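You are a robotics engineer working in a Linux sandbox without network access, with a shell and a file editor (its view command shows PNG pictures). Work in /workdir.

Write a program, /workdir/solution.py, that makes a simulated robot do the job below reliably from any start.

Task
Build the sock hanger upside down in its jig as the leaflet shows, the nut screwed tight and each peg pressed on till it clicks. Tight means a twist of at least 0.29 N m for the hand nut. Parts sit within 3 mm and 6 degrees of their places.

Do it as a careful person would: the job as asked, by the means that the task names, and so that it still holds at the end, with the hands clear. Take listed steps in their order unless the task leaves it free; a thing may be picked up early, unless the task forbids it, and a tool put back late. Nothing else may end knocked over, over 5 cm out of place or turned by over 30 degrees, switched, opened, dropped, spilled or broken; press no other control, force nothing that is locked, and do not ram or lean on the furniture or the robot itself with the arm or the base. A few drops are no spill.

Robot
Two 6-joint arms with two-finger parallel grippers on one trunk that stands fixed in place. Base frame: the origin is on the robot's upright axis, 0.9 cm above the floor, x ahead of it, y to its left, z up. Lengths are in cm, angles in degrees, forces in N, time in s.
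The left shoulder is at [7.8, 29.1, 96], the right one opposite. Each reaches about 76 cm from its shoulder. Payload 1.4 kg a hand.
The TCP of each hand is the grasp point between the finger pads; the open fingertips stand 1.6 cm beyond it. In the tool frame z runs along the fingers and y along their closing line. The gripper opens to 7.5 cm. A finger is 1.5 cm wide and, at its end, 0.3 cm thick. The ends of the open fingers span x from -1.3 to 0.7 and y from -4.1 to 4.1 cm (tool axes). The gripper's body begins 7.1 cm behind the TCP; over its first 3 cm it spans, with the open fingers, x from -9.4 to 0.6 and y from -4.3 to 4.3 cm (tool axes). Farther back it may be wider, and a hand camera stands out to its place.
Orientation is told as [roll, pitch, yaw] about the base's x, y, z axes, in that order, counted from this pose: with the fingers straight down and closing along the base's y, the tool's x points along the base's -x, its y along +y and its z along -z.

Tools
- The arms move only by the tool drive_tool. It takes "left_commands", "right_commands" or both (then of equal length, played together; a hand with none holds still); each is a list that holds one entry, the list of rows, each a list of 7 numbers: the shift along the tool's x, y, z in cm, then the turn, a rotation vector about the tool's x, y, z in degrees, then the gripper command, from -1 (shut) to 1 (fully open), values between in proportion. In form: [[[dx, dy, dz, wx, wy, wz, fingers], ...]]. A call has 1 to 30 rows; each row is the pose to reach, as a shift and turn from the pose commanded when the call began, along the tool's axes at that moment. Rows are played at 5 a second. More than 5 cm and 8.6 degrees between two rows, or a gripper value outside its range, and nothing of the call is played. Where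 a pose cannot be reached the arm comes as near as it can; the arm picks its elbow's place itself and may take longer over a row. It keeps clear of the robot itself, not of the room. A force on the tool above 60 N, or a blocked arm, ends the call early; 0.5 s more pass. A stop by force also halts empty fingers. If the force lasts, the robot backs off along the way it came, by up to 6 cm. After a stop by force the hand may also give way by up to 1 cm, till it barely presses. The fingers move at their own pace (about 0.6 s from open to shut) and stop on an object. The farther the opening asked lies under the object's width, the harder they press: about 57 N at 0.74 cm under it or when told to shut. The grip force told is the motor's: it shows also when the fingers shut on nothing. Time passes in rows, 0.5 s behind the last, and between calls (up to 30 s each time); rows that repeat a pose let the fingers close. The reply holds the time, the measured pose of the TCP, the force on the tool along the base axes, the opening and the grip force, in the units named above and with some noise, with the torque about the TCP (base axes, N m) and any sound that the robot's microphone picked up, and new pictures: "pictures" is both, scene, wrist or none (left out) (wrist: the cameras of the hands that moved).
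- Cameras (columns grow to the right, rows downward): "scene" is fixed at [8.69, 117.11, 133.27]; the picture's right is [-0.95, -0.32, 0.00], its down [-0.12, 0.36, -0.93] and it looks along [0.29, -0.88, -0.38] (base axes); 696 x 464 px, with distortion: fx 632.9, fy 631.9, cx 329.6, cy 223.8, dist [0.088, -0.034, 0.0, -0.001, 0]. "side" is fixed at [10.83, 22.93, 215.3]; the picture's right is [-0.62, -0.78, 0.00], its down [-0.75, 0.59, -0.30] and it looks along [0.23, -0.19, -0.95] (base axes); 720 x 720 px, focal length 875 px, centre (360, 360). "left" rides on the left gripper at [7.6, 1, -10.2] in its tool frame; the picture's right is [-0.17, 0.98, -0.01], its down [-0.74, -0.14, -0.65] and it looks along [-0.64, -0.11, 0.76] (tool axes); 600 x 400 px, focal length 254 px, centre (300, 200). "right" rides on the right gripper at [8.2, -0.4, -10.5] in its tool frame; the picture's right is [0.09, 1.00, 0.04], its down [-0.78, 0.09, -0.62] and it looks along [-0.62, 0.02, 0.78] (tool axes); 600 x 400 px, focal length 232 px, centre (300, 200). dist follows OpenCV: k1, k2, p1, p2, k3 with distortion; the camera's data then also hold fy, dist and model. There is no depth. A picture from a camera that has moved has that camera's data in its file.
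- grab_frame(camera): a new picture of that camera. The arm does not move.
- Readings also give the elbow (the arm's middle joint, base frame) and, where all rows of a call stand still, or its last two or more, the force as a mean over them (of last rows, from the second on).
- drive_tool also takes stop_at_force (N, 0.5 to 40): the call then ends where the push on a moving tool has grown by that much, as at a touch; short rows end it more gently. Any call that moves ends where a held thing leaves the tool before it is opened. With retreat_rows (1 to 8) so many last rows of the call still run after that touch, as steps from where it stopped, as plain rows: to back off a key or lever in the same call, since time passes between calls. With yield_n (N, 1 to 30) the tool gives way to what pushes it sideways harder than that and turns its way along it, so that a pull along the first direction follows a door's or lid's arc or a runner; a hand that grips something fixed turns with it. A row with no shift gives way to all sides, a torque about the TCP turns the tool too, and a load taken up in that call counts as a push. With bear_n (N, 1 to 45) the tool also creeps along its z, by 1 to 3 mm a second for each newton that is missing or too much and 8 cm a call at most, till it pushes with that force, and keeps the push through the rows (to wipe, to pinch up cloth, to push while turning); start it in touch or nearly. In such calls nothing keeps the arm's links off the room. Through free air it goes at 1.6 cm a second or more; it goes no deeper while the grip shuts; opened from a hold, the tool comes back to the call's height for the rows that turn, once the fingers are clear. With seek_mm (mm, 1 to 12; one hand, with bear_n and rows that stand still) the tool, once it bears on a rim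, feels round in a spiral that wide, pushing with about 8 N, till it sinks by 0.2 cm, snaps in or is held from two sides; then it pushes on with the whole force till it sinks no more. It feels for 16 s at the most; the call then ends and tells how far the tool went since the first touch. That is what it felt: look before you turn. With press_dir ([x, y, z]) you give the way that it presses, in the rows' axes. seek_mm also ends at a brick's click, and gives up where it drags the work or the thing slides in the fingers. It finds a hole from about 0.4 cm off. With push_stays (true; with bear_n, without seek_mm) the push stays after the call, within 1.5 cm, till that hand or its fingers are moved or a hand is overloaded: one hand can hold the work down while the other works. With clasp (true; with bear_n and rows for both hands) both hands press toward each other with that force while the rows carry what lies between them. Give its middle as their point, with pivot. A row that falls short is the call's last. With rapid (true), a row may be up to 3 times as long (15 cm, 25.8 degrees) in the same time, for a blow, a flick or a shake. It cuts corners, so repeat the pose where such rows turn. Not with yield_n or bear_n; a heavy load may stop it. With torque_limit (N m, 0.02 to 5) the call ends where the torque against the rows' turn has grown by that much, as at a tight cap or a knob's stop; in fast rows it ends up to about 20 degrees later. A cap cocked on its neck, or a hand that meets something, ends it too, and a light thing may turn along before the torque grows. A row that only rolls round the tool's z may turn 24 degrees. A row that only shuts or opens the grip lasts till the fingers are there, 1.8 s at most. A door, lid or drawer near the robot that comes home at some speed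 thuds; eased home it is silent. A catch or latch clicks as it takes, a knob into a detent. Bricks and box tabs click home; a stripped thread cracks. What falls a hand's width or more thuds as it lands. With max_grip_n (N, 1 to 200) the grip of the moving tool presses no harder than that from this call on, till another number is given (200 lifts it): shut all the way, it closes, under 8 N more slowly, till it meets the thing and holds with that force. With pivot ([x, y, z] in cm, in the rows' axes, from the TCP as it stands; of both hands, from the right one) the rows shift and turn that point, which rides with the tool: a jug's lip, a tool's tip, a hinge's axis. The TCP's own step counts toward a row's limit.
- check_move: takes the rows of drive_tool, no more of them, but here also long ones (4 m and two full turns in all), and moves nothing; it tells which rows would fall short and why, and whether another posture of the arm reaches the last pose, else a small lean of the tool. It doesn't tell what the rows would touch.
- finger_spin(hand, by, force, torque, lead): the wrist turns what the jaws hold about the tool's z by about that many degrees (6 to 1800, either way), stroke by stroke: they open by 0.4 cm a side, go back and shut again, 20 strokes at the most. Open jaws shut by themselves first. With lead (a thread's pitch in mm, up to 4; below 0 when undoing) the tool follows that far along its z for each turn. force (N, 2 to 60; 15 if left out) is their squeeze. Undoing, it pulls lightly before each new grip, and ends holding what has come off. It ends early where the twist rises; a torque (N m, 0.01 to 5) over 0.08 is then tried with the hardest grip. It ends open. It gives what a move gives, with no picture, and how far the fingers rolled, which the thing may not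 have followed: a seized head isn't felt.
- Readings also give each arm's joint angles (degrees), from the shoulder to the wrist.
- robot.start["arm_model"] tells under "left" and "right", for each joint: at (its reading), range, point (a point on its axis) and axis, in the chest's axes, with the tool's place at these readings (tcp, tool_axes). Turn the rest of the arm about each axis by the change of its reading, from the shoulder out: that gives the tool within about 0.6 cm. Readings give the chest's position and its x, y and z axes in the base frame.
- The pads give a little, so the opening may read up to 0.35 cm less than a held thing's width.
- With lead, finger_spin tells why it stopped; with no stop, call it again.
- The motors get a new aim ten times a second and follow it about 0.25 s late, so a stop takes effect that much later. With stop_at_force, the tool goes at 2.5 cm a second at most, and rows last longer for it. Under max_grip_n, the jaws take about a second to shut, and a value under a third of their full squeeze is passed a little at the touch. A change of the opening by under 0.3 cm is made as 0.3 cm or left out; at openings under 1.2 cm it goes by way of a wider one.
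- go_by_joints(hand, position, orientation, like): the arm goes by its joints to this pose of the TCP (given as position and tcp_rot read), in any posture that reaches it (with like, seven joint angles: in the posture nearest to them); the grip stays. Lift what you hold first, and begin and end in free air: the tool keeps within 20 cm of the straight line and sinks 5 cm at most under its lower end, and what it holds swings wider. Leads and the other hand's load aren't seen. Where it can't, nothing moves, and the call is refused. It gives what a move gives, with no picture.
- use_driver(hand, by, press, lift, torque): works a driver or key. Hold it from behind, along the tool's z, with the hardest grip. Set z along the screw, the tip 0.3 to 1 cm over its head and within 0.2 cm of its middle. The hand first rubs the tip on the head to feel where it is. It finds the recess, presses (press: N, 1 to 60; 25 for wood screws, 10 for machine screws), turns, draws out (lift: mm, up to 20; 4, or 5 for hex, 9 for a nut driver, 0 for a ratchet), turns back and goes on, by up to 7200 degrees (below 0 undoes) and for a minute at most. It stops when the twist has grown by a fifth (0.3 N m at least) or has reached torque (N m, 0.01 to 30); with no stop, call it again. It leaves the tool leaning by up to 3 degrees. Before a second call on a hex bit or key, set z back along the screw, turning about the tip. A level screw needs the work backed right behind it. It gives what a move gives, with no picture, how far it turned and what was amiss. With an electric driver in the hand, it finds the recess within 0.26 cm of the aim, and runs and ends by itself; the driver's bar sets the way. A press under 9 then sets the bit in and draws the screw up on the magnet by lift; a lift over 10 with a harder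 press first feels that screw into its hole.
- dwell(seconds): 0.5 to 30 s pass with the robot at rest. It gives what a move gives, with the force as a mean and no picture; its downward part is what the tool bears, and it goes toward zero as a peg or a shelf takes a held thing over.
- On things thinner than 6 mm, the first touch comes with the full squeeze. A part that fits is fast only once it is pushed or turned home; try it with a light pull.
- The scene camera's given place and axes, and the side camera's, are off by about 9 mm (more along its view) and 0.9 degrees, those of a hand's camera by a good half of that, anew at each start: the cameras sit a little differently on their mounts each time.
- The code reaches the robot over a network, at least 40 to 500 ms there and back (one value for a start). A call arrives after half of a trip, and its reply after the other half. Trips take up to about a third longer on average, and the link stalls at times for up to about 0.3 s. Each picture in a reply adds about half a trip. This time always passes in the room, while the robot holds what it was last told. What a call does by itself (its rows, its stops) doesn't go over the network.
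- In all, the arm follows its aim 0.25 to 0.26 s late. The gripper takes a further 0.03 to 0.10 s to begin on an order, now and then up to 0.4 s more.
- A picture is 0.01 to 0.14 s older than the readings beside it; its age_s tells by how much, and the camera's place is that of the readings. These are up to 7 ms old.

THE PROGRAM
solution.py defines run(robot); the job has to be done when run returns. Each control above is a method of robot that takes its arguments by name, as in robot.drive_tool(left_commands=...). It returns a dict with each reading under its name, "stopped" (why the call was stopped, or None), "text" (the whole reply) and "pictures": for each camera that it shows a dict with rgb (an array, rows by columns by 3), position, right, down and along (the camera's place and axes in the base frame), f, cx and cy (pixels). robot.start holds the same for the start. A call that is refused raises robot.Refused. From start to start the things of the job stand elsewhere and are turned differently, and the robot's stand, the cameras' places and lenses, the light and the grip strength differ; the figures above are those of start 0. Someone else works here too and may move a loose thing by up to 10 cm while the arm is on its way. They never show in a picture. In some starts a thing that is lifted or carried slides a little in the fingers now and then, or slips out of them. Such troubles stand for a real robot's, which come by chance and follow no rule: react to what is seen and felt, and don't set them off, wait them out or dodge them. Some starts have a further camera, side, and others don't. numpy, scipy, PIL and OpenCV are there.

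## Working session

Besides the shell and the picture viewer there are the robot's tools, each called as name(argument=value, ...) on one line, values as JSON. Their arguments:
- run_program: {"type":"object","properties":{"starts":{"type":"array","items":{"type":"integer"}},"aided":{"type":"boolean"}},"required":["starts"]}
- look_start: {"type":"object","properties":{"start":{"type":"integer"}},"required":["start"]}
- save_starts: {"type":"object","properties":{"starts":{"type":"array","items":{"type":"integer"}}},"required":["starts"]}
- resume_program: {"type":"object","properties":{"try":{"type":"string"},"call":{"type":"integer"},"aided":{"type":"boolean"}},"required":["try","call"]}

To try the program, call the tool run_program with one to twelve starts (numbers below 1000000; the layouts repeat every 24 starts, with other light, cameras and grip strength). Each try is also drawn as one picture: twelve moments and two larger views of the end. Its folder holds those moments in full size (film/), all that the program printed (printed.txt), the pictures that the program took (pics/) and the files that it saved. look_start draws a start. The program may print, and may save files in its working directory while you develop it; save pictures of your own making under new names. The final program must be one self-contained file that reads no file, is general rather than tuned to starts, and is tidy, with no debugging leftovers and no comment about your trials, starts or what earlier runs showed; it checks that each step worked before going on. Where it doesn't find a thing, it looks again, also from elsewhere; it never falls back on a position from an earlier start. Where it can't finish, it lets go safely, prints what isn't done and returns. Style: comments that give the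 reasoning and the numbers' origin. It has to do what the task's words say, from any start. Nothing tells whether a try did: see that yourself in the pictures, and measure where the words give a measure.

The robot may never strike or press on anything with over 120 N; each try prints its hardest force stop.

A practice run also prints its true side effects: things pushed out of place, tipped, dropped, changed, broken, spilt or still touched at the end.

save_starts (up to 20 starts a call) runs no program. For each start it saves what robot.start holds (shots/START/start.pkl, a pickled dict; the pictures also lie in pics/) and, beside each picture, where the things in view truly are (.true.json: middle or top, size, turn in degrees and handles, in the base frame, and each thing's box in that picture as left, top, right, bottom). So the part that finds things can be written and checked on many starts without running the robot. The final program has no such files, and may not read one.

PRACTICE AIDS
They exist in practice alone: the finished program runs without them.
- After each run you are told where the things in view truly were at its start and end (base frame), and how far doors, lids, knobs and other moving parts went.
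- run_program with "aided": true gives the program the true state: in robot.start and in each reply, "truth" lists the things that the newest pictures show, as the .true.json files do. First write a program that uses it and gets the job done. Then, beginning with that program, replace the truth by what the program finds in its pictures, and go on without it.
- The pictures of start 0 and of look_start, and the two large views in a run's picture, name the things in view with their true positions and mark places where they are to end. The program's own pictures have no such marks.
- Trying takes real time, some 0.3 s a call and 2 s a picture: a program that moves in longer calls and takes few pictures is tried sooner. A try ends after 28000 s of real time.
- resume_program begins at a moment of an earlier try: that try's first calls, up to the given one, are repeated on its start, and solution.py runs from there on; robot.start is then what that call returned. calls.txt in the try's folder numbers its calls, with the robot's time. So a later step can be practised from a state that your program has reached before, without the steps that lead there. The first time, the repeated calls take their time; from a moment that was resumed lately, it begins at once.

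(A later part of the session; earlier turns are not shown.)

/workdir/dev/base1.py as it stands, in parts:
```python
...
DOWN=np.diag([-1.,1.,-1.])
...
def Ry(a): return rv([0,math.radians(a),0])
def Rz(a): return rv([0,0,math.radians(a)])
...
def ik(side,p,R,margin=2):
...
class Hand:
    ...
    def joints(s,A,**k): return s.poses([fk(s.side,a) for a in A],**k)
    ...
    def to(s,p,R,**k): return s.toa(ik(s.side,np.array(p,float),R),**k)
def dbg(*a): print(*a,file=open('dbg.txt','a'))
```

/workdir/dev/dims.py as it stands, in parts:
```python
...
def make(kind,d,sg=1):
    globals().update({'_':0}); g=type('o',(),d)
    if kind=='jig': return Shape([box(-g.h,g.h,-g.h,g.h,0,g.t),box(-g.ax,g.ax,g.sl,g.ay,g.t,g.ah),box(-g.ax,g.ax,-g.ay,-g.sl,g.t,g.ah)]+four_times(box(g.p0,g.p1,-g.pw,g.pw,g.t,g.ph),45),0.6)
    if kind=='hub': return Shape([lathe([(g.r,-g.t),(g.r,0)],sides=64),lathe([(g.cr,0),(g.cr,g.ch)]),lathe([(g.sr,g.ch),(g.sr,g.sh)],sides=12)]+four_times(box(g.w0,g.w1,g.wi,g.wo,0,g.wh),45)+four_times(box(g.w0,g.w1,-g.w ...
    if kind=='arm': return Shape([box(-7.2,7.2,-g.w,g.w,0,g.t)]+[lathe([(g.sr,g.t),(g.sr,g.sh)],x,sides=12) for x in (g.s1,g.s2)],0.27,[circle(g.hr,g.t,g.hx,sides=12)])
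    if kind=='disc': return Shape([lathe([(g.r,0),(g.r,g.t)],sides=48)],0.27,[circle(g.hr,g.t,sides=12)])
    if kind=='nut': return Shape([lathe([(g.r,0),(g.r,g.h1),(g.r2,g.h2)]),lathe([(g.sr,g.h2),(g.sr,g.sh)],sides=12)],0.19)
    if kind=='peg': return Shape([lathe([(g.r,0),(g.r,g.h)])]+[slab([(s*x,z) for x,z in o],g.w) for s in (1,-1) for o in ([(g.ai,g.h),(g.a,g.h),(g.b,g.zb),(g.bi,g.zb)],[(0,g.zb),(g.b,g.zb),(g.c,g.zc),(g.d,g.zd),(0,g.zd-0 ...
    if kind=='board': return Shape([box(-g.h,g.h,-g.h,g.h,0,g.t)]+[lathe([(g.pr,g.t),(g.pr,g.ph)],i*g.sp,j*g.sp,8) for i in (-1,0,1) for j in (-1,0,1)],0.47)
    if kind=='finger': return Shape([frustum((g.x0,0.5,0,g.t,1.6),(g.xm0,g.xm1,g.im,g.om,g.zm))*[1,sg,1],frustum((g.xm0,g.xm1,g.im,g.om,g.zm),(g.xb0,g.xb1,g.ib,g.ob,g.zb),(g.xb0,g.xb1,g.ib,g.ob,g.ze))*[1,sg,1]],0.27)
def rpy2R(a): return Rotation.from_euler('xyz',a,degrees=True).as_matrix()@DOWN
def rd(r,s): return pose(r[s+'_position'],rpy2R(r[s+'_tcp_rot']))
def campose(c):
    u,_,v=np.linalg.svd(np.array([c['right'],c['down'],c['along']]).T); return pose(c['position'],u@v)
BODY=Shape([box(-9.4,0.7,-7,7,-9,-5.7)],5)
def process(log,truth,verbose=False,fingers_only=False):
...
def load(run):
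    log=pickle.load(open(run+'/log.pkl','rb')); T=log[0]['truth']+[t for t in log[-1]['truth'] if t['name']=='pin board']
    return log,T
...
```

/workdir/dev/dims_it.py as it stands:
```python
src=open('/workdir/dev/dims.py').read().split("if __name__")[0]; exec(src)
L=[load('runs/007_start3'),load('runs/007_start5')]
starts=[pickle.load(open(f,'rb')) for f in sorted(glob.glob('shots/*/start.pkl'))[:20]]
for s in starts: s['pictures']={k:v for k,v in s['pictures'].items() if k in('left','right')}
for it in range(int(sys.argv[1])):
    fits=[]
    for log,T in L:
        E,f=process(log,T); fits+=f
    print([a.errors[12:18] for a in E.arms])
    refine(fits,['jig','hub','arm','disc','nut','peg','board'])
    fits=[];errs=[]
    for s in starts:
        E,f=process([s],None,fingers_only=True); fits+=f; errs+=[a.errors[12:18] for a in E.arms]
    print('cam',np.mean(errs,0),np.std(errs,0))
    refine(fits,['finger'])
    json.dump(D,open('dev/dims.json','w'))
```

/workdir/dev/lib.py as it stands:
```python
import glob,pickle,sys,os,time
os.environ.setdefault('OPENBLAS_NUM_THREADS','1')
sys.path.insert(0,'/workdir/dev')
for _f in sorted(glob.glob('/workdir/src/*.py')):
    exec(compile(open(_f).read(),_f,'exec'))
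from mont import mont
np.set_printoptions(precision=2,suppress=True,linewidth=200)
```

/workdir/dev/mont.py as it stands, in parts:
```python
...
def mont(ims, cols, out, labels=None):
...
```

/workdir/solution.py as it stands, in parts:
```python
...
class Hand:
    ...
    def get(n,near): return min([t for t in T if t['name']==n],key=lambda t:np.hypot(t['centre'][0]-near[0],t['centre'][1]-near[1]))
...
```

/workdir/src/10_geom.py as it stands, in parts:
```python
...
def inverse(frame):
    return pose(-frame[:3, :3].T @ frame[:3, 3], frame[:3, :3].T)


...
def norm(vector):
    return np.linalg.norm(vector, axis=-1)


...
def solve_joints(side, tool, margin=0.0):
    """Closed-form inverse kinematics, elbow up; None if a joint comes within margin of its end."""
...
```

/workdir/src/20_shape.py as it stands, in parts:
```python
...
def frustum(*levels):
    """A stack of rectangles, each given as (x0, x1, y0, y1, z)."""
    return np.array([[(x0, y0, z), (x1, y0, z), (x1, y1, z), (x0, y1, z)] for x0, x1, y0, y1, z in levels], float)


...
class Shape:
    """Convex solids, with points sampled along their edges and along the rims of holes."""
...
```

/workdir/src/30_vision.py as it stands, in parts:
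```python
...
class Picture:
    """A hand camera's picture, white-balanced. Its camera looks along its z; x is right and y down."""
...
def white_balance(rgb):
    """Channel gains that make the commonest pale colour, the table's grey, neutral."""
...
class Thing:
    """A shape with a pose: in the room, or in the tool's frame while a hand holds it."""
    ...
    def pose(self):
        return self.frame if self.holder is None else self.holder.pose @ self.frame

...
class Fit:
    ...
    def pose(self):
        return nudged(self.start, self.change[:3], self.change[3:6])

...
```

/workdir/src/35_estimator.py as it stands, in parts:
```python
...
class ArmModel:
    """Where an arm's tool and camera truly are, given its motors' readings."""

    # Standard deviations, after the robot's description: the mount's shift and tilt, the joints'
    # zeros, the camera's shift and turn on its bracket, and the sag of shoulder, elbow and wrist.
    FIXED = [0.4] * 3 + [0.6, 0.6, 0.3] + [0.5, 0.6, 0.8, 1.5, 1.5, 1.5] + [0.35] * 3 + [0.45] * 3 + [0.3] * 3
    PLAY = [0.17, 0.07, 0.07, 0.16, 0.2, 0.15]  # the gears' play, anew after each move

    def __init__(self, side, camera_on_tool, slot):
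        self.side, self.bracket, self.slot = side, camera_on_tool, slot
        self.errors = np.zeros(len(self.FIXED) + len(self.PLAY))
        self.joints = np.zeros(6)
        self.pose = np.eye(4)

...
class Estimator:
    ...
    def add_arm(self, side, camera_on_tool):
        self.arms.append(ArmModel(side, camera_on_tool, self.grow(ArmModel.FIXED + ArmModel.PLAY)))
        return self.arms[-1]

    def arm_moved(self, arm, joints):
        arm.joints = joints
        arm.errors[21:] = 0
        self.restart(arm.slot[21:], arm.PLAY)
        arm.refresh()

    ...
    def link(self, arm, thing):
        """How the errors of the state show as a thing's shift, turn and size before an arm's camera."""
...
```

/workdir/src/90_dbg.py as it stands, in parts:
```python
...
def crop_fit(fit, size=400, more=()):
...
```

View /workdir/pics/m.png

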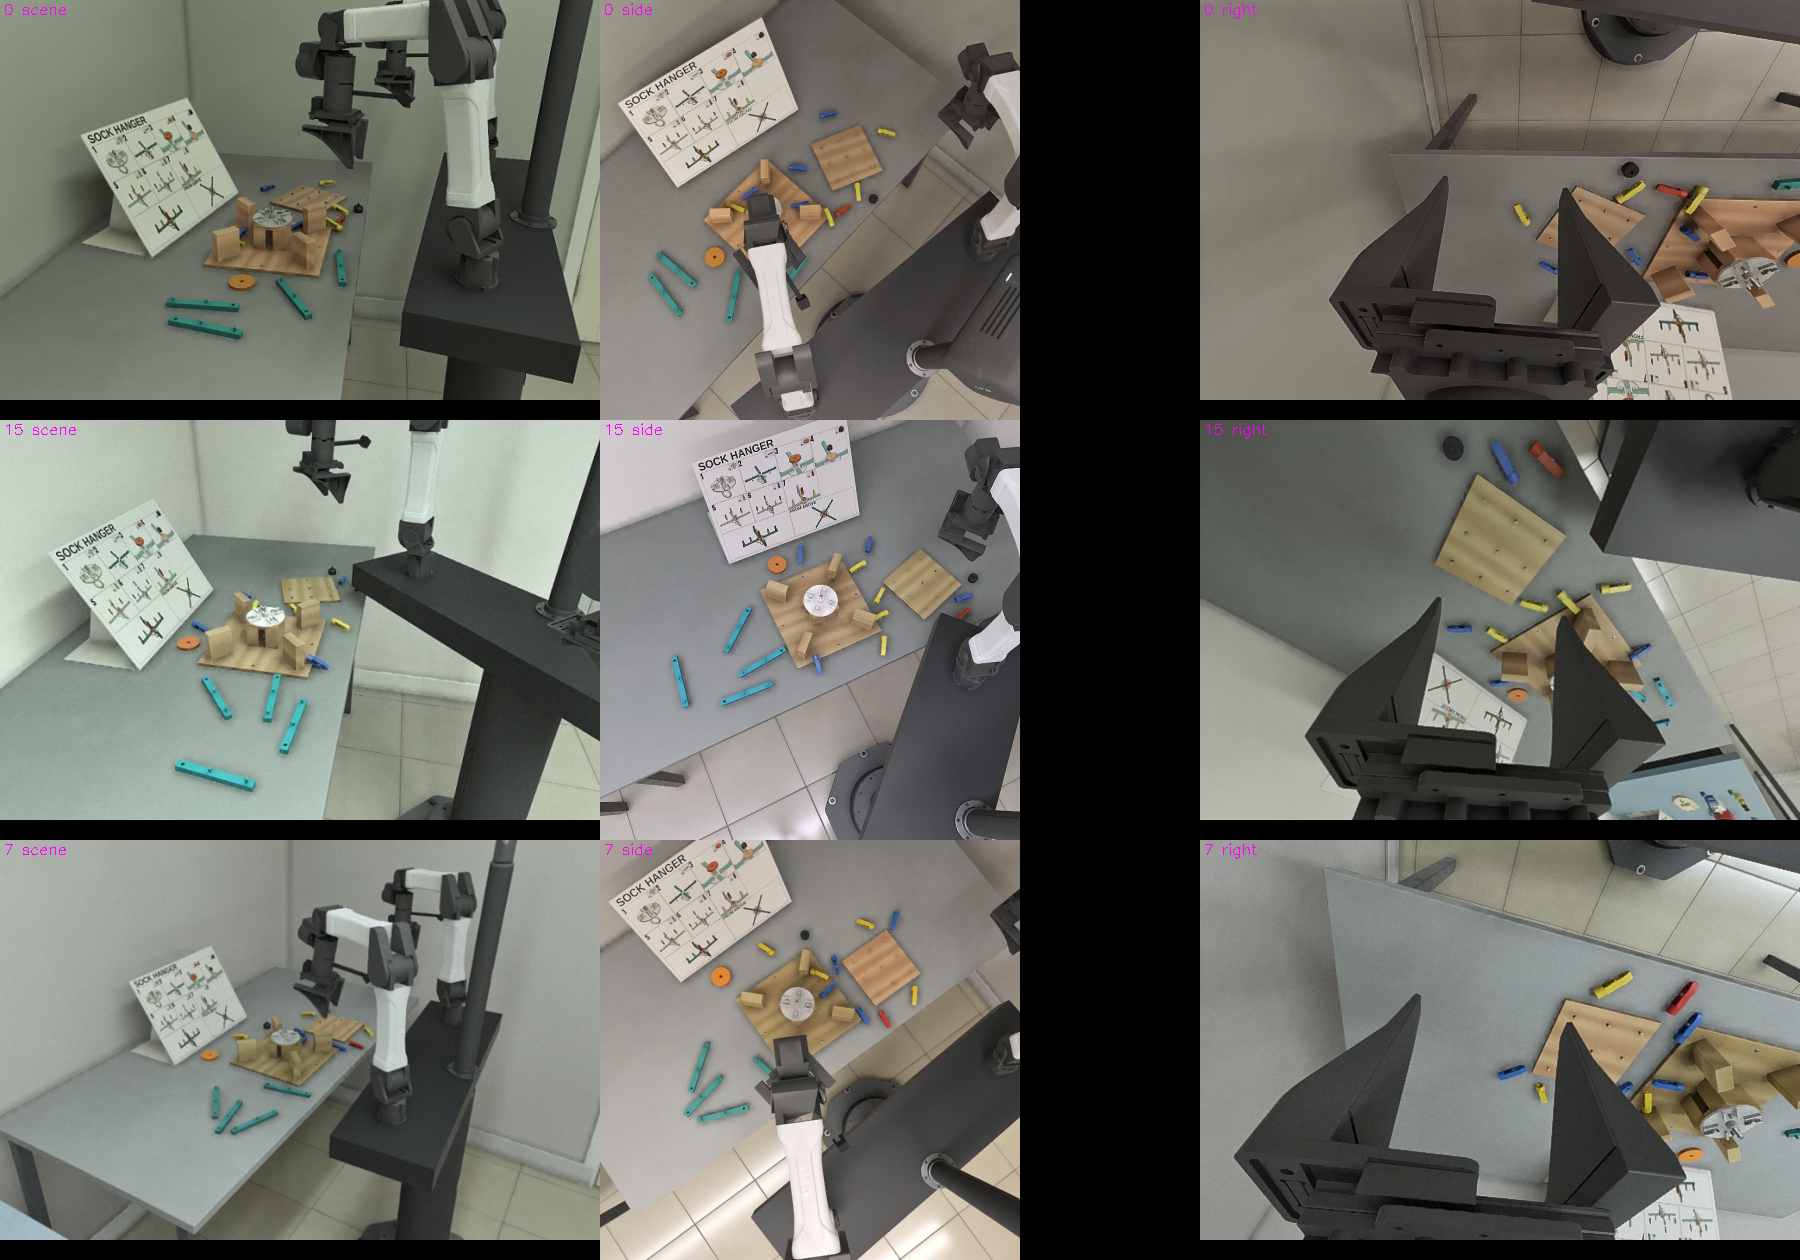

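```bash
cd /workdir && python - <<'E'
import pickle,cv2,numpy as np
np.set_printoptions(precision=1,suppress=True)
def ray(s,k,u,v):
    c=pickle.load(open(f'shots/{s}/start.pkl','rb'))['pictures'][k]; im=c['rgb']; f=min(600/im.shape[1],420/im.shape[0])
    u=(u-{'scene':0,'side':600,'right':1200}[k])/f; v=(v-{0:0,15:420,7:840}[s])/f
    K=np.array([[c['f'],0,c['cx']],[0,c.get('fy',c['f']),c['cy']],[0,0,1]])
    x,y=cv2.undistortPoints(np.array([[[u,v]]],float),K,np.array(c.get('dist',[0]*5),float))[0,0]
    d=x*np.array(c['right'])+y*np.array(c['down'])+np.array(c['along']); return np.array(c['position']),d/np.linalg.norm(d)
def tri(*r):
    A=sum(np.eye(3)-np.outer(d,d) for p,d in r); b=sum((np.eye(3)-np.outer(d,d))@p for p,d in r); x=np.linalg.solve(A,b)
    return x,np.array([np.linalg.norm(np.cross(x-p,d)) for p,d in r])
print('shelf top',tri(ray(15,'side',940,614),ray(15,'scene',352,563),ray(15,'right',1604,553)))
print('shelf bot',tri(ray(15,'scene',354,587),ray(15,'right',1590,536)))
for z in (88,89,90):
    print(z,[ (lambda p,d:p+d*(z-p[2])/d[2])(*ray(s,'scene',u,v)) for s,u,v in ((0,403,289),(0,580,347),(7,330,1134),(7,418,1171))])
for s,L in ((15,[(48,551,692,461),(155,499,848,416),(215,594,859,516),(139,670,729,564)]),(0,[(81,135,618,103),(186,98,763,17),(238,193,798,110),(156,260,678,187)])):
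    P=[tri(ray(s,'scene',a,b),ray(s,'side',c,d))[0] for a,b,c,d in L]; print(P,[np.linalg.norm(P[i]-P[i-1]).round(1) for i in range(4)])
A=pickle.load(open('dev/alltruth.pkl','rb'))
for s in (0,15): print(A[s][0]['size'],A[s][0]['foot_top_z'],[t['centre'] for t in A[s] if t['name']=='hanger hub'])
E
```

```text
shelf top (array([ 15.7, -41.8,  86.6]), array([1.4, 1.6, 0.7]))
shelf bot (array([ 14.7, -41.3,  79.9]), array([1.4, 1.4]))
88 [array([14.3, 43.2, 88. ]), array([-8.5, 49.5, 88. ]), array([14.7, 45.8, 88. ]), array([-5.9, 48.6, 88. ])]
89 [array([14.2, 44.8, 89. ]), array([-8.2, 51. , 89. ]), array([14.2, 47. , 89. ]), array([-6.2, 49.8, 89. ])]
90 [array([14. , 46.4, 90. ]), array([-7.8, 52.5, 90. ]), array([13.7, 48.2, 90. ]), array([-6.4, 50.9, 90. ])]
[array([ 84.5, -49.4, 101.1]), array([ 55.4, -77.1, 101.1]), array([ 45.5, -67.4,  75. ]), array([ 74. , -38.5,  75.5])] [np.float64(29.7), np.float64(40.2), np.float64(29.6), np.float64(40.6)]
[array([90.1, 20. , 99.6]), array([ 88.1, -24.4,  98.9]), array([ 72.3, -23.3,  71.2]), array([74.5, 20.5, 71.1])] [np.float64(32.5), np.float64(44.4), np.float64(31.9), np.float64(43.8)]
[14.4, 1.5, 2.1] [73.1, 75.2] [[51.3, 6.6, 79.1]]
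[13.9, 1.5, 2.0] [74.1, 76.2] []
```

```bash
cd /workdir && cat > /tmp/a.py <<'E'
src=open('/workdir/dev/dims.py').read().split("if __name__")[0]; exec(src)
ims=[];lab=[]
log,T=load('runs/007_start5'); E,fits=process(log,T)
for kind,n in (('peg',4),('nut',1),('hub',2)):
    for f in sorted([f for f in fits if f.thing.kind==kind],key=lambda f:-f.outline)[:n]: ims.append(crop_fit(f)); lab.append('%d %.2f %.1f'%(f.i,f.support,f.surprise))
F=[f for f in fits if f.thing.kind=='finger' and log[f.i].get('tag')=='gap']
for a,b in list(zip(F[::2],F[1::2]))[:5]: ims.append(crop_fit(a,more=[b])); lab.append('%s %.2f %.2f'%(log[a.i]['left_finger_gap'],a.support,b.support))
mont(ims,4,'pics/m.png',lab)
E
python /tmp/a.py
```

```text
(no output)
```

View /workdir/pics/m.png

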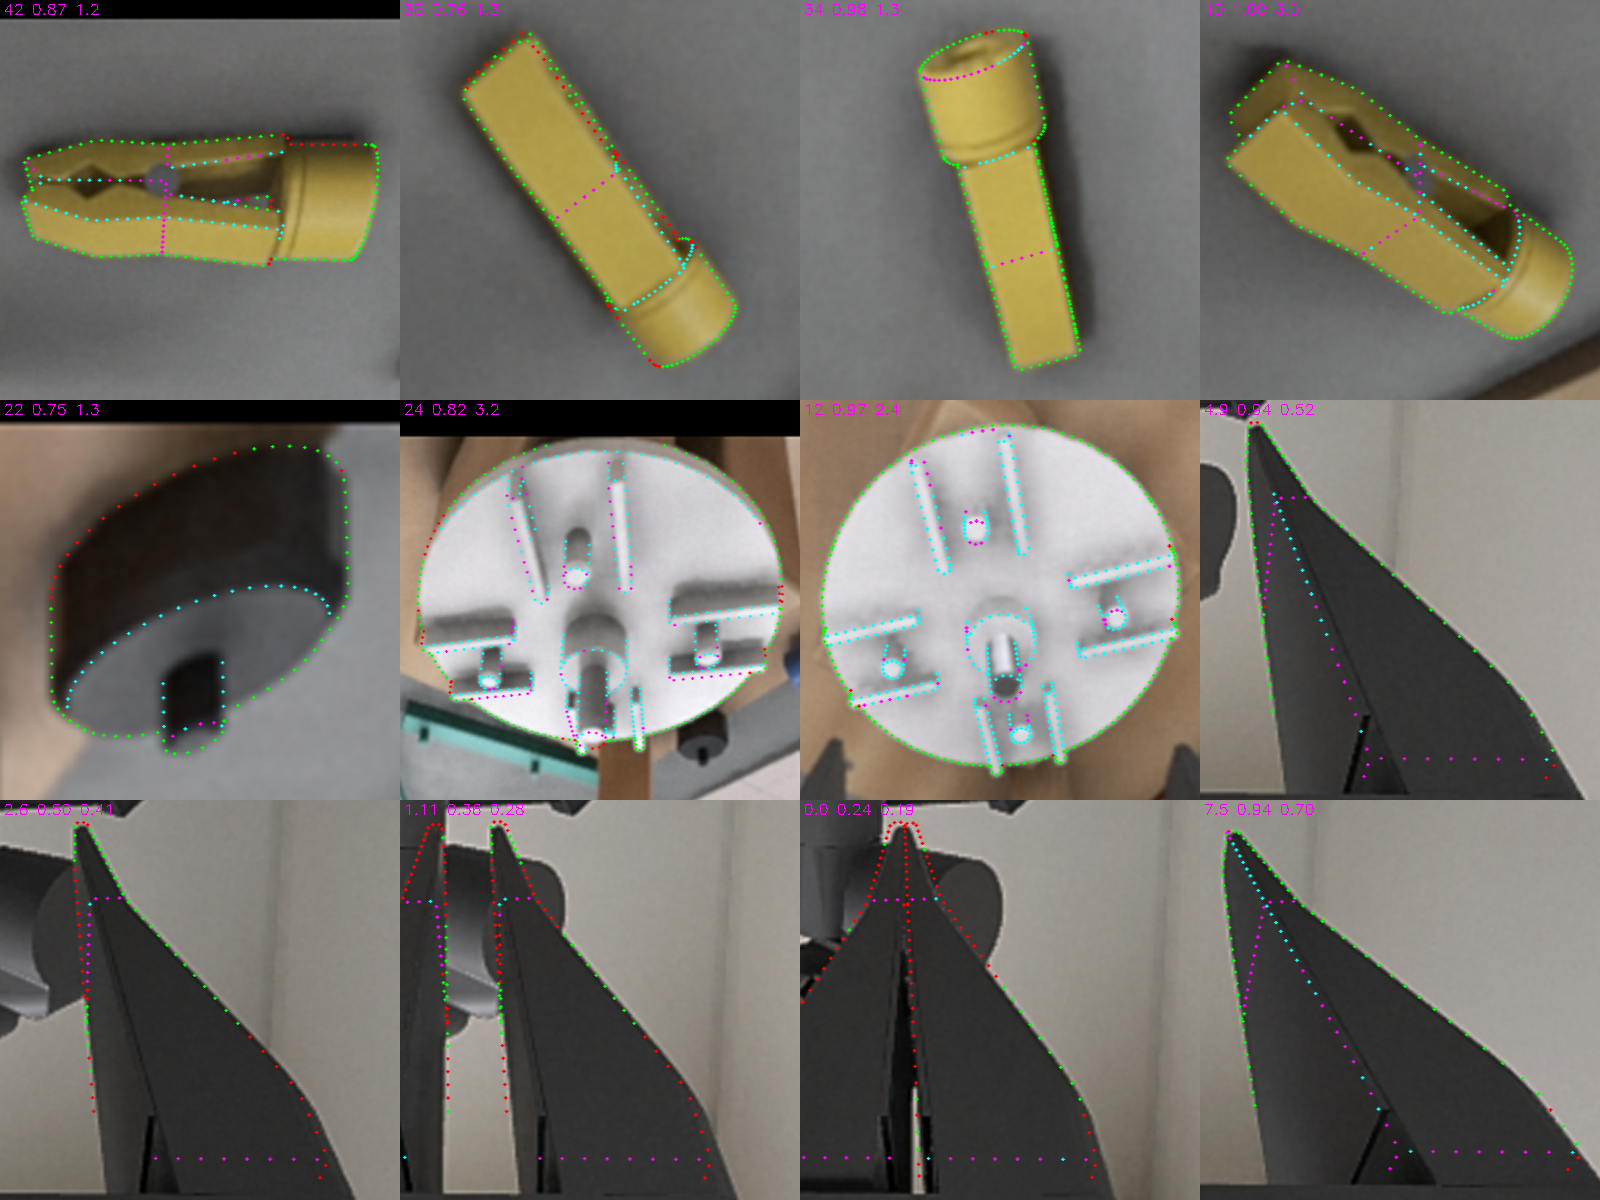

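```bash
cd /workdir && cp solution.py dev/explore1.py && cat > solution.py <<'E'
import pickle
def run(robot):
    robot.start['truth']
    log=[dict(robot.start,pictures={k:v for k,v in robot.start['pictures'].items() if k in('left','right')})]
    for g in (0.3,-0.25,-0.62,-0.85):
        rows=[[[0,0,0,0,0,0,g]]*4]
        log.append(robot.drive_tool(left_commands=rows,right_commands=rows,pictures='wrist'))
    pickle.dump(log,open('log.pkl','wb'))
    print([(r['left_finger_gap'],r['right_finger_gap']) for r in log])
E
```

```text
(no output)
```

run_program(starts=[0,1,2,4,6], aided=true)

```text
start 0: the program ran to its end; ended at 8 s after 4 calls; force stops 0; side effects: none; picture: runs/008_start0/film.png
truly, at the start (base frame, cm): hanger arm middle [39.3, 27.4, 74.2], turned -47.0 degrees; hanger arm middle [51.4, 42.1, 74.2], turned -179.0 degrees; hanger arm middle [33.2, 12.1, 74.2], turned -73.0 degrees; hanger arm middle [55.2, 35.7, 74.2], turned 12.0 degrees; clamp disc middle [51.4, 25.2, 73.5], turned 0.0 degrees; swivel peg middle [40.7, -18.9, 73.9], turned 146.0 degrees; swivel peg middle [57.7, -10.0, 73.9], turned -135.0 degrees; swivel peg middle [40.0, -7.2, 74.7], turned -171.0 degrees; swivel peg middle [60.0, 6.2, 74.8], turned 89.0 degrees; swivel peg middle [59.2, 12.0, 74.8], turned -152.0 degrees; swivel peg middle [48.1, -3.0, 74.8], turned 61.0 degrees; swivel peg middle [49.8, -38.1, 73.9], turned -145.0 degrees; swivel peg middle [65.8, -28.3, 73.9], turned -114.0 degrees; hand nut middle [36.3, -21.0, 74.4], turned -131.0 degrees; swivel peg middle [39.2, -11.9, 73.9], turned -96.0 degrees; hanger hub middle [51.3, 6.6, 79.1], turned -82.0 degrees
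truly, at the end (base frame, cm): hanger arm middle [39.3, 27.4, 74.2], turned -47.0 degrees; hanger arm middle [51.4, 42.1, 74.2], turned -179.0 degrees; hanger arm middle [33.2, 12.1, 74.2], turned -73.0 degrees; hanger arm middle [55.2, 35.7, 74.2], turned 12.0 degrees; clamp disc middle [51.4, 25.2, 73.5], turned 0.0 degrees; swivel peg middle [40.7, -18.9, 73.9], turned 146.0 degrees; swivel peg middle [57.7, -10.0, 73.9], turned -135.0 degrees; swivel peg middle [40.0, -7.2, 74.7], turned -171.0 degrees; swivel peg middle [60.0, 6.2, 74.8], turned 89.0 degrees; swivel peg middle [59.2, 12.0, 74.8], turned -152.0 degrees; swivel peg middle [48.1, -3.0, 74.8], turned 61.0 degrees; swivel peg middle [49.8, -38.1, 73.9], turned -145.0 degrees; swivel peg middle [65.8, -28.3, 73.9], turned -114.0 degrees; hand nut middle [36.3, -21.0, 74.4], turned -131.0 degrees; swivel peg middle [39.2, -11.9, 73.9], turned -96.0 degrees; hanger hub middle [51.3, 6.6, 79.1], turned -82.0 degrees
[(7.5, 7.5), (4.9, 4.9), (2.79, 2.79), (1.4, 1.4), (0.59, 0.59)]

start 1: the program ran to its end; ended at 7 s after 4 calls; force stops 0; side effects: none; picture: runs/008_start1/film.png
truly, at the start (base frame, cm): hanger arm middle [47.1, 7.4, 75.4], turned -170.0 degrees; hanger arm middle [66.1, 11.6, 75.4], turned 134.0 degrees; hanger arm middle [38.2, 17.1, 75.4], turned -74.0 degrees; hanger arm middle [64.8, 21.1, 75.4], turned 15.0 degrees; clamp disc middle [46.2, 17.2, 74.8], turned 146.0 degrees; swivel peg middle [52.9, -38.6, 76.0], turned -130.0 degrees; swivel peg middle [34.7, -40.1, 75.1], turned 57.0 degrees; swivel peg middle [63.2, -39.0, 75.1], turned 106.0 degrees; swivel peg middle [51.0, -54.4, 75.1], turned 52.0 degrees; swivel peg middle [52.5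, -18.6, 76.1], turned -133.0 degrees; swivel peg middle [43.5, -49.8, 75.1], turned 167.0 degrees; swivel peg middle [42.4, -32.3, 76.0], turned 163.0 degrees; swivel peg middle [34.4, -51.4, 75.1], turned 88.0 degrees; hand nut middle [34.2, -25.4, 75.7], turned -96.0 degrees; swivel peg middle [60.1, -29.7, 75.1], turned -86.0 degrees; pin board middle [47.8, -35.7, 75.2], turned -85.0 degrees
truly, at the end (base frame, cm): hanger arm middle [47.1, 7.4, 75.4], turned -170.0 degrees; hanger arm middle [66.1, 11.6, 75.4], turned 134.0 degrees; hanger arm middle [38.2, 17.1, 75.4], turned -74.0 degrees; hanger arm middle [64.8, 21.1, 75.4], turned 15.0 degrees; clamp disc middle [46.2, 17.2, 74.8], turned 146.0 degrees; swivel peg middle [52.9, -38.6, 76.0], turned -130.0 degrees; swivel peg middle [34.7, -40.1, 75.1], turned 57.0 degrees; swivel peg middle [63.2, -39.0, 75.1], turned 106.0 degrees; swivel peg middle [51.0, -54.4, 75.1], turned 52.0 degrees; swivel peg middle [52.5, -18.6, 76.1], turned -133.0 degrees; swivel peg middle [43.5, -49.8, 75.1], turned 167.0 degrees; swivel peg middle [42.4, -32.3, 76.0], turned 163.0 degrees; swivel peg middle [34.4, -51.4, 75.1], turned 88.0 degrees; hand nut middle [34.2, -25.4, 75.7], turned -96.0 degrees; swivel peg middle [60.1, -29.7, 75.1], turned -86.0 degrees; pin board middle [47.8, -35.7, 75.2], turned -85.0 degrees
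[(7.5, 7.5), (4.9, 4.9), (2.8, 2.8), (1.4, 1.4), (0.6, 0.6)]

start 2: the program ran to its end; ended at 8 s after 4 calls; force stops 0; side effects: none; picture: runs/008_start2/film.png
truly, at the start (base frame, cm): hanger arm middle [56.2, 8.6, 75.4], turned -97.0 degrees; hanger arm middle [23.4, 19.0, 75.4], turned -70.0 degrees; hanger arm middle [42.6, 24.7, 75.4], turned -167.0 degrees; hanger arm middle [36.9, 19.2, 75.4], turned -163.0 degrees; clamp disc middle [30.3, 26.6, 74.8], turned -9.0 degrees; swivel peg middle [39.8, -6.6, 76.1], turned -179.0 degrees; swivel peg middle [41.3, 13.0, 76.1], turned 177.0 degrees; swivel peg middle [29.1, -1.5, 76.1], turned -69.0 degrees; swivel peg middle [55.0, -25.4, 75.1], turned -11.0 degrees; swivel peg middle [38.0, -38.2, 75.1], turned 133.0 degrees; swivel peg middle [58.2, -33.8, 75.1], turned 7.0 degrees; swivel peg middle [46.4, -6.8, 76.1], turned -40.0 degrees; swivel peg middle [55.9, -11.4, 75.1], turned 15.0 degrees; hand nut middle [57.0, -2.4, 75.7], turned -128.0 degrees; swivel peg middle [23.6, 4.9, 75.1], turned -114.0 degrees; hanger hub middle [40.7, 3.3, 80.2], turned -85.0 degrees
truly, at the end (base frame, cm): hanger arm middle [56.2, 8.6, 75.4], turned -97.0 degrees; hanger arm middle [23.4, 19.0, 75.4], turned -70.0 degrees; hanger arm middle [42.6, 24.7, 75.4], turned -167.0 degrees; hanger arm middle [36.9, 19.2, 75.4], turned -163.0 degrees; clamp disc middle [30.3, 26.6, 74.8], turned -9.0 degrees; swivel peg middle [39.8, -6.6, 76.1], turned -179.0 degrees; swivel peg middle [41.3, 13.0, 76.1], turned 177.0 degrees; swivel peg middle [29.1, -1.5, 76.1], turned -69.0 degrees; swivel peg middle [55.0, -25.4, 75.1], turned -11.0 degrees; swivel peg middle [38.0, -38.2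, 75.1], turned 133.0 degrees; swivel peg middle [58.2, -33.8, 75.1], turned 7.0 degrees; swivel peg middle [46.4, -6.8, 76.1], turned -40.0 degrees; swivel peg middle [55.9, -11.4, 75.1], turned 15.0 degrees; hand nut middle [57.0, -2.4, 75.7], turned -128.0 degrees; swivel peg middle [23.6, 4.9, 75.1], turned -114.0 degrees; hanger hub middle [40.7, 3.3, 80.2], turned -85.0 degrees
[(7.5, 7.5), (4.9, 4.9), (2.8, 2.8), (1.4, 1.4), (0.6, 0.6)]

start 4: the program ran to its end; ended at 7 s after 4 calls; force stops 0; side effects: none; picture: runs/008_start4/film.png
truly, at the start (base frame, cm): hanger arm middle [25.7, 30.4, 74.4], turned -103.0 degrees; hanger arm middle [42.5, 24.8, 74.4], turned -11.0 degrees; hanger arm middle [38.4, 35.5, 74.4], turned 171.0 degrees; hanger arm middle [38.4, 16.6, 74.4], turned 161.0 degrees; clamp disc middle [62.1, 25.4, 73.8], turned -113.0 degrees; swivel peg middle [35.0, -17.8, 74.1], turned -108.0 degrees; swivel peg middle [30.2, -37.2, 74.1], turned -120.0 degrees; swivel peg middle [49.2, -3.7, 75.0], turned -72.0 degrees; swivel peg middle [22.0, -1.2, 74.1], turned 80.0 degrees; swivel peg middle [49.1, -16.9, 74.9], turned 96.0 degrees; swivel peg middle [33.6, -38.6, 74.1], turned 112.0 degrees; swivel peg middle [42.2, -23.3, 74.9], turned 171.0 degrees; swivel peg middle [34.5, -23.5, 74.1], turned -83.0 degrees; hand nut middle [30.8, -1.0, 75.6], turned 59.0 degrees; swivel peg middle [49.4, 17.3, 74.1], turned -168.0 degrees; hanger hub middle [40.0, 0.8, 79.2], turned -93.0 degrees
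truly, at the end (base frame, cm): hanger arm middle [25.7, 30.4, 74.4], turned -103.0 degrees; hanger arm middle [42.5, 24.8, 74.4], turned -11.0 degrees; hanger arm middle [38.4, 35.5, 74.4], turned 171.0 degrees; hanger arm middle [38.4, 16.6, 74.4], turned 161.0 degrees; clamp disc middle [62.1, 25.4, 73.8], turned -113.0 degrees; swivel peg middle [35.0, -17.8, 74.1], turned -108.0 degrees; swivel peg middle [30.2, -37.2, 74.1], turned -120.0 degrees; swivel peg middle [49.2, -3.7, 75.0], turned -72.0 degrees; swivel peg middle [22.0, -1.2, 74.1], turned 80.0 degrees; swivel peg middle [49.1, -16.9, 74.9], turned 96.0 degrees; swivel peg middle [33.6, -38.6, 74.1], turned 112.0 degrees; swivel peg middle [42.2, -23.3, 74.9], turned 171.0 degrees; swivel peg middle [34.5, -23.5, 74.1], turned -83.0 degrees; hand nut middle [30.8, -1.0, 75.6], turned 59.0 degrees; swivel peg middle [49.4, 17.3, 74.1], turned -168.0 degrees; hanger hub middle [40.0, 0.8, 79.2], turned -93.0 degrees
[(7.5, 7.5), (4.9, 4.9), (2.8, 2.8), (1.4, 1.4), (0.6, 0.6)]

start 6: the program ran to its end; ended at 7 s after 4 calls; force stops 0; side effects: none; picture: runs/008_start6/film.png
truly, at the start (base frame, cm): hanger arm middle [37.3, 17.2, 75.4], turned -97.0 degrees; hanger arm middle [47.2, 28.8, 75.4], turned -115.0 degrees; hanger arm middle [52.1, 17.9, 75.4], turned 179.0 degrees; hanger arm middle [61.0, 35.2, 75.4], turned -2.0 degrees; clamp disc middle [69.5, 13.8, 74.8], turned -146.0 degrees; swivel peg middle [64.6, -14.7, 75.1], turned 49.0 degrees; swivel peg middle [46.3, -19.3, 75.9], turned -97.0 degrees; swivel peg middle [59.9, -21.1, 75.1], turned 71.0 degrees; swivel peg middle [32.1, -11.8, 75.1], turned -157.0 degrees; swivel peg middle [51.4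, -40.5, 75.1], turned -51.0 degrees; swivel peg middle [35.5, -12.4, 75.1], turned -121.0 degrees; swivel peg middle [41.9, -3.5, 76.0], turned 49.0 degrees; swivel peg middle [55.4, -39.2, 75.1], turned -42.0 degrees; hand nut middle [41.6, 3.7, 76.6], turned 50.0 degrees; swivel peg middle [69.0, -7.8, 75.1], turned -52.0 degrees; pin board middle [43.1, -25.9, 75.2], turned -79.0 degrees
truly, at the end (base frame, cm): hanger arm middle [37.3, 17.2, 75.4], turned -97.0 degrees; hanger arm middle [47.2, 28.8, 75.4], turned -115.0 degrees; hanger arm middle [52.1, 17.9, 75.4], turned 179.0 degrees; hanger arm middle [61.0, 35.2, 75.4], turned -2.0 degrees; clamp disc middle [69.5, 13.8, 74.8], turned -146.0 degrees; swivel peg middle [64.6, -14.7, 75.1], turned 49.0 degrees; swivel peg middle [46.3, -19.3, 75.9], turned -97.0 degrees; swivel peg middle [59.9, -21.1, 75.1], turned 71.0 degrees; swivel peg middle [32.1, -11.8, 75.1], turned -157.0 degrees; swivel peg middle [51.4, -40.5, 75.1], turned -51.0 degrees; swivel peg middle [35.5, -12.4, 75.1], turned -121.0 degrees; swivel peg middle [41.9, -3.5, 76.0], turned 49.0 degrees; swivel peg middle [55.4, -39.2, 75.1], turned -42.0 degrees; hand nut middle [41.6, 3.7, 76.6], turned 50.0 degrees; swivel peg middle [69.0, -7.8, 75.1], turned -52.0 degrees; pin board middle [43.1, -25.9, 75.2], turned -79.0 degrees
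[(7.49, 7.49), (4.9, 4.9), (2.81, 2.81), (1.41, 1.41), (0.61, 0.61)]
```

```bash
cd /workdir && cat > dev/finger_ba.py <<'E'
src=open('/workdir/dev/dims.py').read().split("if __name__")[0]; exec(src)
d=dict(zt=1.6,x0=-0.6,x1=0.5,i0=0.0,t=0.22,zm=-1.3,xm0=-2.9,xm1=0.6,im=0.02,om=0.68,zb=-5.3,xb0=-5.6,xb1=0.7,ib=0.15,ob=2.2,ze=-6.2,oe=2.25)
sig={k:0.2 for k in d}; sig.update(zt=0.03,i0=0.02,x1=0.1,xb0=1.)
def mk(d,sg):
    g=type('o',(),d); a=(g.x0,g.x1,g.i0,g.t,g.zt); m=(g.xm0,g.xm1,g.im,g.om,g.zm)
    return Shape([frustum(a,m)*[1,sg,1],frustum(m,(g.xb0,g.xb1,g.ib,g.ob,g.zb),(g.xb0,g.xb1,g.ib+.04,g.oe,g.ze))*[1,sg,1]],0.2731)
sets=[]
for f in sorted(glob.glob('runs/008_*/log.pkl')):
    log=pickle.load(open(f,'rb'))
    for s in ('left','right'):
        E=Estimator(); arm=E.add_arm(s,inverse(rd(log[0],s))@campose(log[0]['pictures'][s])); E.arm_moved(arm,solve_joints(s,rd(log[0],s),-9)); g=white_balance(log[0]['pictures'][s]['rgb'])
        sets.append((E,arm,[(Picture(r['pictures'][s],g),r[s+'_finger_gap']) for r in log]))
keys=list(d); n=len(keys); d0=dict(d)
for it in range(8):
    S={sg:mk(d,sg) for sg in (1,-1)}; dS={sg:np.array([(mk({**d,k:d[k]+1e-6},sg).points-S[sg].points)/1e-6 for k in keys]) for sg in S}
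    N=n+6*len(sets); H=np.zeros((N,N)); g=np.zeros(N); fits=[]
    H[range(n),range(n)]=[1/sig[k]**2 for k in keys]; g[:n]=[(d0[k]-d[k])/sig[k]**2 for k in keys]
    for j,(E,arm,pics) in enumerate(sets):
        ix=np.r_[0:n,n+6*j:n+6*j+6]; w=1/np.square([.35]*3+[.45]*3); H[ix[n:],ix[n:]]+=w; g[ix[n:]]-=w*arm.errors[12:18]
        for pic,gap in pics:
            pic.pose=arm.camera; F=[Thing('finger',S[sg],'dark',pose(Y*sg*gap/2),arm,False) for sg in S]; body=Thing('body',BODY,'dark',pose(),arm,False)
            for sg,th in zip(S,F):
                k=[.35,.15,.08][min(it,2)]; f=Fit(pic,th,1,np.diag(np.square([k]*3+[k]*3+[0])),[o for o in F+[body] if o is not th],None); fits.append(f)
                if f.support<0.5: continue
                r,des=f.dbg2; trust=f.dbg[5]; idx=[np.argmin(np.abs(S[sg].points-p).sum(1)) for p in f.points]
                J=np.column_stack([np.einsum('kni,ni->nk',dS[sg][:,idx]@f.pose[:3,:3].T,des[:,:3]),des[:,:7]@E.link(arm,th)[:,arm.slot[12:18]]])
                if it>1: trust=trust/(1+(r/2)**2)
                H[np.ix_(ix,ix)]+=J.T@(J*trust[:,None]); g[ix]+=J.T@(trust*r); f.rms=np.sqrt((trust*r*r).sum()/trust.sum())
    x=np.linalg.solve(H,g)
    for k,v in zip(keys,x): d[k]+=v
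    for j,(E,arm,pics) in enumerate(sets): arm.errors[12:18]+=x[n+6*j:n+6*j+6]
    print(it,'sup %.2f rms %.2f'%(np.mean([f.support for f in fits]),np.median([f.rms for f in fits if hasattr(f,'rms')])))
print(' '.join('%s=%.3f/%.0f'%(k,d[k],s*1e3) for k,s in zip(keys,np.sqrt(np.diag(np.linalg.inv(H))))))
print(np.array([a.errors[12:18] for _,a,_ in sets]))
mont([crop_fit(fits[i],more=[fits[i+1]]) for i in (0,4,8,10,14,18,50,56)],4,'pics/m.png')
E
python dev/finger_ba.py
```

```text
0 sup 0.94 rms 4.56
1 sup 0.95 rms 0.57
2 sup 0.94 rms 0.27
3 sup 0.93 rms 0.25
4 sup 0.93 rms 0.25
5 sup 0.93 rms 0.25
6 sup 0.92 rms 0.25
7 sup 0.92 rms 0.25
zt=1.580/28 x0=-0.701/62 x1=0.537/60 i0=-0.001/2 t=0.283/3 zm=-1.060/30 xm0=-2.932/61 xm1=0.534/60 im=0.066/1 om=0.750/3 zb=-4.975/32 xb0=-5.895/145 xb1=0.595/60 ib=0.329/3 ob=2.337/5 ze=-6.202/29 oe=2.521/5
[[ 0.27 -0.05  0.51  0.35  0.39 -0.48]
 [ 0.56 -0.19 -0.54 -0.01  0.24 -0.28]
 [ 0.28 -0.58 -0.07  0.31  0.27  0.29]
 [ 0.03  0.23 -0.11 -0.06  0.27 -0.12]
 [-0.01  0.28 -0.42  0.04  0.15 -0.4 ]
 [ 0.71 -0.34 -0.35  0.15 -0.44  0.06]
 [-0.1  -0.14  0.21  0.41 -0.43 -0.  ]
 [-1.13  0.24  0.49 -0.15 -0.12  0.38]
 [-0.25  0.06  1.21  0.09  0.1   0.3 ]
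 [-0.05  0.16 -0.04  0.74 -0.55  0.52]]
```

View /workdir/pics/m.png

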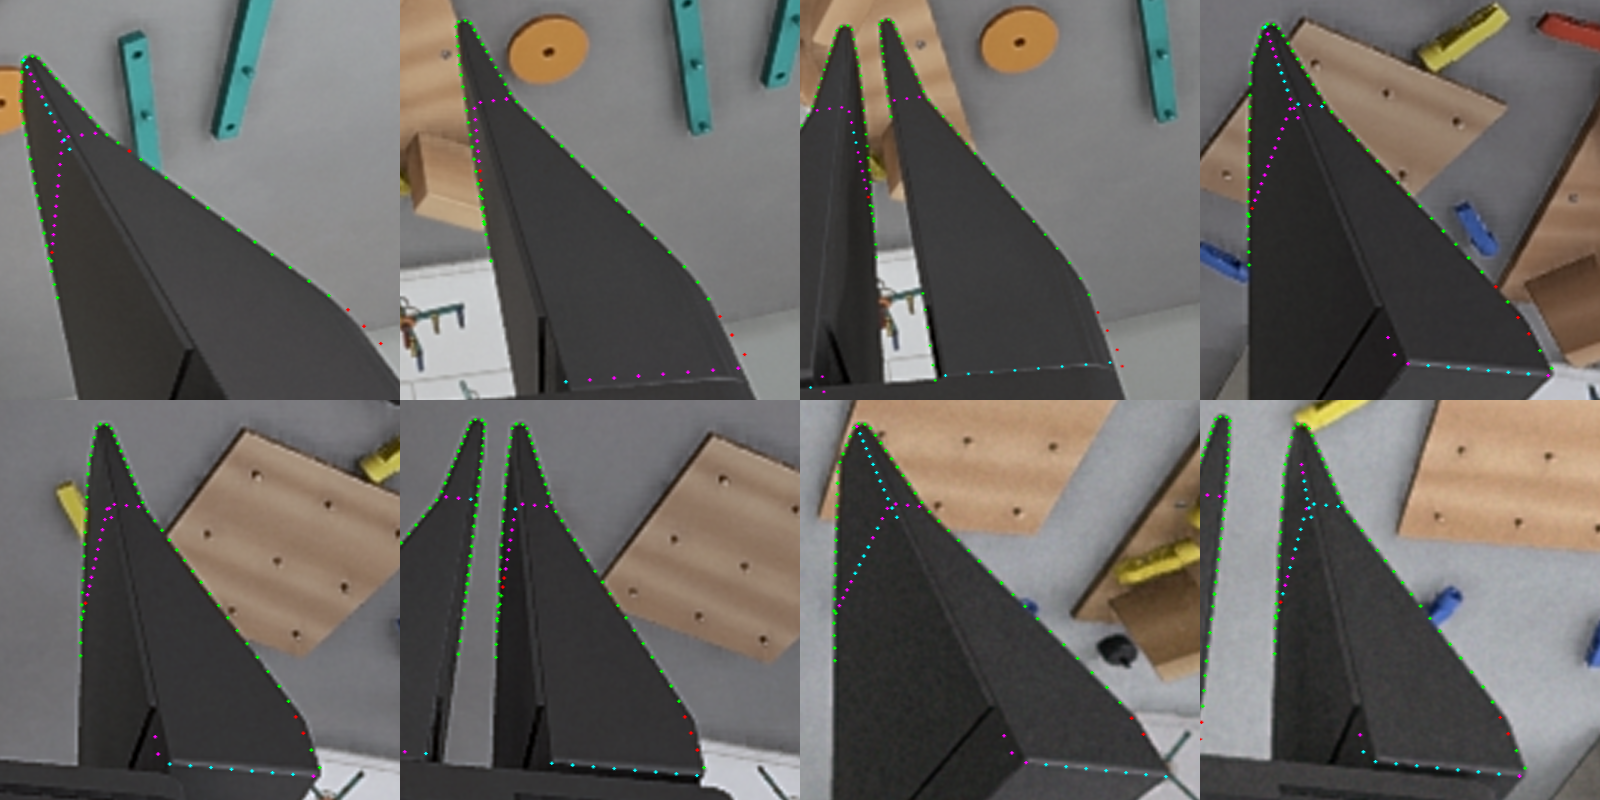

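```bash
cd /workdir && python - <<'E'
s=open('dev/dims.py').read()
import re
i=s.index("    if kind=='finger'"); j=s.index("\n",i)
s=s[:i]+"    if kind=='finger': return Shape([frustum((-0.7,0.54,0,0.283,1.58),(-2.93,0.535,0.066,0.75,-1.06))*[1,sg,1],frustum((-2.93,0.535,0.066,0.75,-1.06),(-5.9,0.595,0.329,2.337,-4.975),(-5.9,0.595,0.37,2.52,-6.2))*[1,sg,1]],0.27)"+s[j:]
open('dev/dims.py','w').write(s)
s=open('dev/dims_it.py').read()
s=s[:s.index("    fits=[];errs")]+"    json.dump(D,open('dev/dims.json','w'))\n"
open('dev/dims_it.py','w').write(s)
E
sed -i 's/\[0.35\] \* 3 + \[0.45\] \* 3/[0.5] * 3 + [0.45] * 3/' src/35_estimator.py; rm dev/dims.json; python dev/dims_it.py 7 | tail -8
```

```text
[array([-0.2 , -0.03,  0.16,  0.49,  0.29, -0.45]), array([ 0.73, -0.16, -0.19, -0.14, -0.3 ,  0.59])]
jig 45 sup 0.90 h=12.974(+6/7) t=0.789(+1/6) p0=9.698(+7/6) p1=15.390(+7/8) pw=1.105(+1/2) ph=7.535(+4/7) ax=3.812(+1/7) ay=3.816(+3/6) sl=1.106(-18/20) ah=7.011(+8/10)
hub 29 sup 0.79 r=4.631(+2/2) t=0.390(+1/7) w0=1.953(+3/6) w1=4.421(+8/5) wi=0.844(+0/2) wo=1.103(+1/3) wh=0.618(+1/4) pr=2.862(+5/6) pd=0.267(+1/4) ph=1.045(-6/9) cr=0.860(+3/5) ch=1.084(-11/9) sr=0.364(+3/6) sh=3.091(-14/21)
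arm 91 sup 0.93 w=0.751(+0/1) t=1.061(-0/3) hx=-6.064(-0/8) hr=0.343(+0/5) s1=-0.765(-0/6) s2=5.980(-1/6) sr=0.277(+1/3) sh=1.976(-2/6)
disc 15 sup 0.92 r=2.773(+1/7) t=0.790(+0/12) hr=0.411(+0/21)
nut 14 sup 0.94 r=1.311(+0/7) h1=1.302(-1/40) r2=1.168(+0/10) h2=1.539(+2/15) sr=0.264(+0/10) sh=2.456(+2/25)
peg 36 sup 0.86 r=0.804(+1/3) h=1.270(-2/7) w=0.578(+1/2) a=0.738(+1/5) ai=0.461(+1/10) zb=3.077(+3/14) b=0.568(-0/4) bi=0.207(+7/11) zc=4.196(+5/25) c=0.636(-0/5) d=0.317(-3/6) zd=5.331(+5/8)
board 28 sup 0.89 h=8.151(+4/5) t=0.808(+0/6) sp=5.488(+3/7) pr=0.245(+0/6) ph=1.429(-2/12)
```

```bash
cd /workdir && cat dev/base1.py > solution.py && cat >> solution.py <<'E'
def run(robot):
    robot.start['truth']
    log=[]
    H=Hand(robot,'right',log)
    out=[]
    def q(): return ik('right',H.p,H.R,-9)
    for p,R in (([40,-35,95],DOWN),([58,-25,95],Rz(10)@Ry(-55)@DOWN)):
        H.to(p,R); out.append('pose'); 
        out.append(('arr',H.ca-q())); q0=q(); H.joints([H.ca]); out.append(('wait',H.ca-q(),q()-q0))
        Dd=np.array([.45,1.5,-1.1,1.5,1.3,1.1])
        for step in (1,1,1,.2,.2,.1,.1,.1,0,0,-1.4,-.3,-.3,-.3,-.2,-.1,-.1,-.1,-1,2,.3,.1,-2.2,-.2):
            q0=q(); H.joints([H.ca+Dd*step]); out.append((step,H.ca-q(),(q()-q0)/Dd))
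    open('out.txt','w').write('\n'.join(' '.join(str(x) for x in o) for o in out))
E
```

```text
(no output)
```

run_program(starts=[1], aided=true)

```text
start 1: the program ran to its end; ended at 43 s after 52 calls; force stops 0; side effects: none; picture: runs/009_start1/film.png
truly, at the start (base frame, cm): hanger arm middle [47.1, 7.4, 75.4], turned -170.0 degrees; hanger arm middle [66.1, 11.6, 75.4], turned 134.0 degrees; hanger arm middle [38.2, 17.1, 75.4], turned -74.0 degrees; hanger arm middle [64.8, 21.1, 75.4], turned 15.0 degrees; clamp disc middle [46.2, 17.2, 74.8], turned 146.0 degrees; swivel peg middle [52.9, -38.6, 76.0], turned -130.0 degrees; swivel peg middle [34.7, -40.1, 75.1], turned 57.0 degrees; swivel peg middle [63.2, -39.0, 75.1], turned 106.0 degrees; swivel peg middle [51.0, -54.4, 75.1], turned 52.0 degrees; swivel peg middle [52.5, -18.6, 76.1], turned -133.0 degrees; swivel peg middle [43.5, -49.8, 75.1], turned 167.0 degrees; swivel peg middle [42.4, -32.3, 76.0], turned 163.0 degrees; swivel peg middle [34.4, -51.4, 75.1], turned 88.0 degrees; hand nut middle [34.2, -25.4, 75.7], turned -96.0 degrees; swivel peg middle [60.1, -29.7, 75.1], turned -86.0 degrees; pin board middle [47.8, -35.7, 75.2], turned -85.0 degrees
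truly, at the end (base frame, cm): hanger arm middle [47.1, 7.4, 75.4], turned -170.0 degrees; hanger arm middle [66.1, 11.6, 75.4], turned 134.0 degrees; hanger arm middle [38.2, 17.1, 75.4], turned -74.0 degrees; hanger arm middle [64.8, 21.1, 75.4], turned 15.0 degrees; clamp disc middle [46.2, 17.2, 74.8], turned 146.0 degrees; swivel peg middle [52.9, -38.6, 76.0], turned -130.0 degrees; swivel peg middle [34.7, -40.1, 75.1], turned 57.0 degrees; swivel peg middle [63.2, -39.0, 75.1], turned 106.0 degrees; swivel peg middle [51.0, -54.4, 75.1], turned 52.0 degrees; swivel peg middle [52.5, -18.6, 76.1], turned -133.0 degrees; swivel peg middle [43.5, -49.8, 75.1], turned 167.0 degrees; swivel peg middle [42.4, -32.3, 76.0], turned 163.0 degrees; swivel peg middle [34.4, -51.4, 75.1], turned 88.0 degrees; hand nut middle [34.2, -25.4, 75.7], turned -96.0 degrees; swivel peg middle [60.1, -29.7, 75.1], turned -86.0 degrees; hanger hub middle [50.2, -9.3, 80.6], turned -88.0 degrees
```

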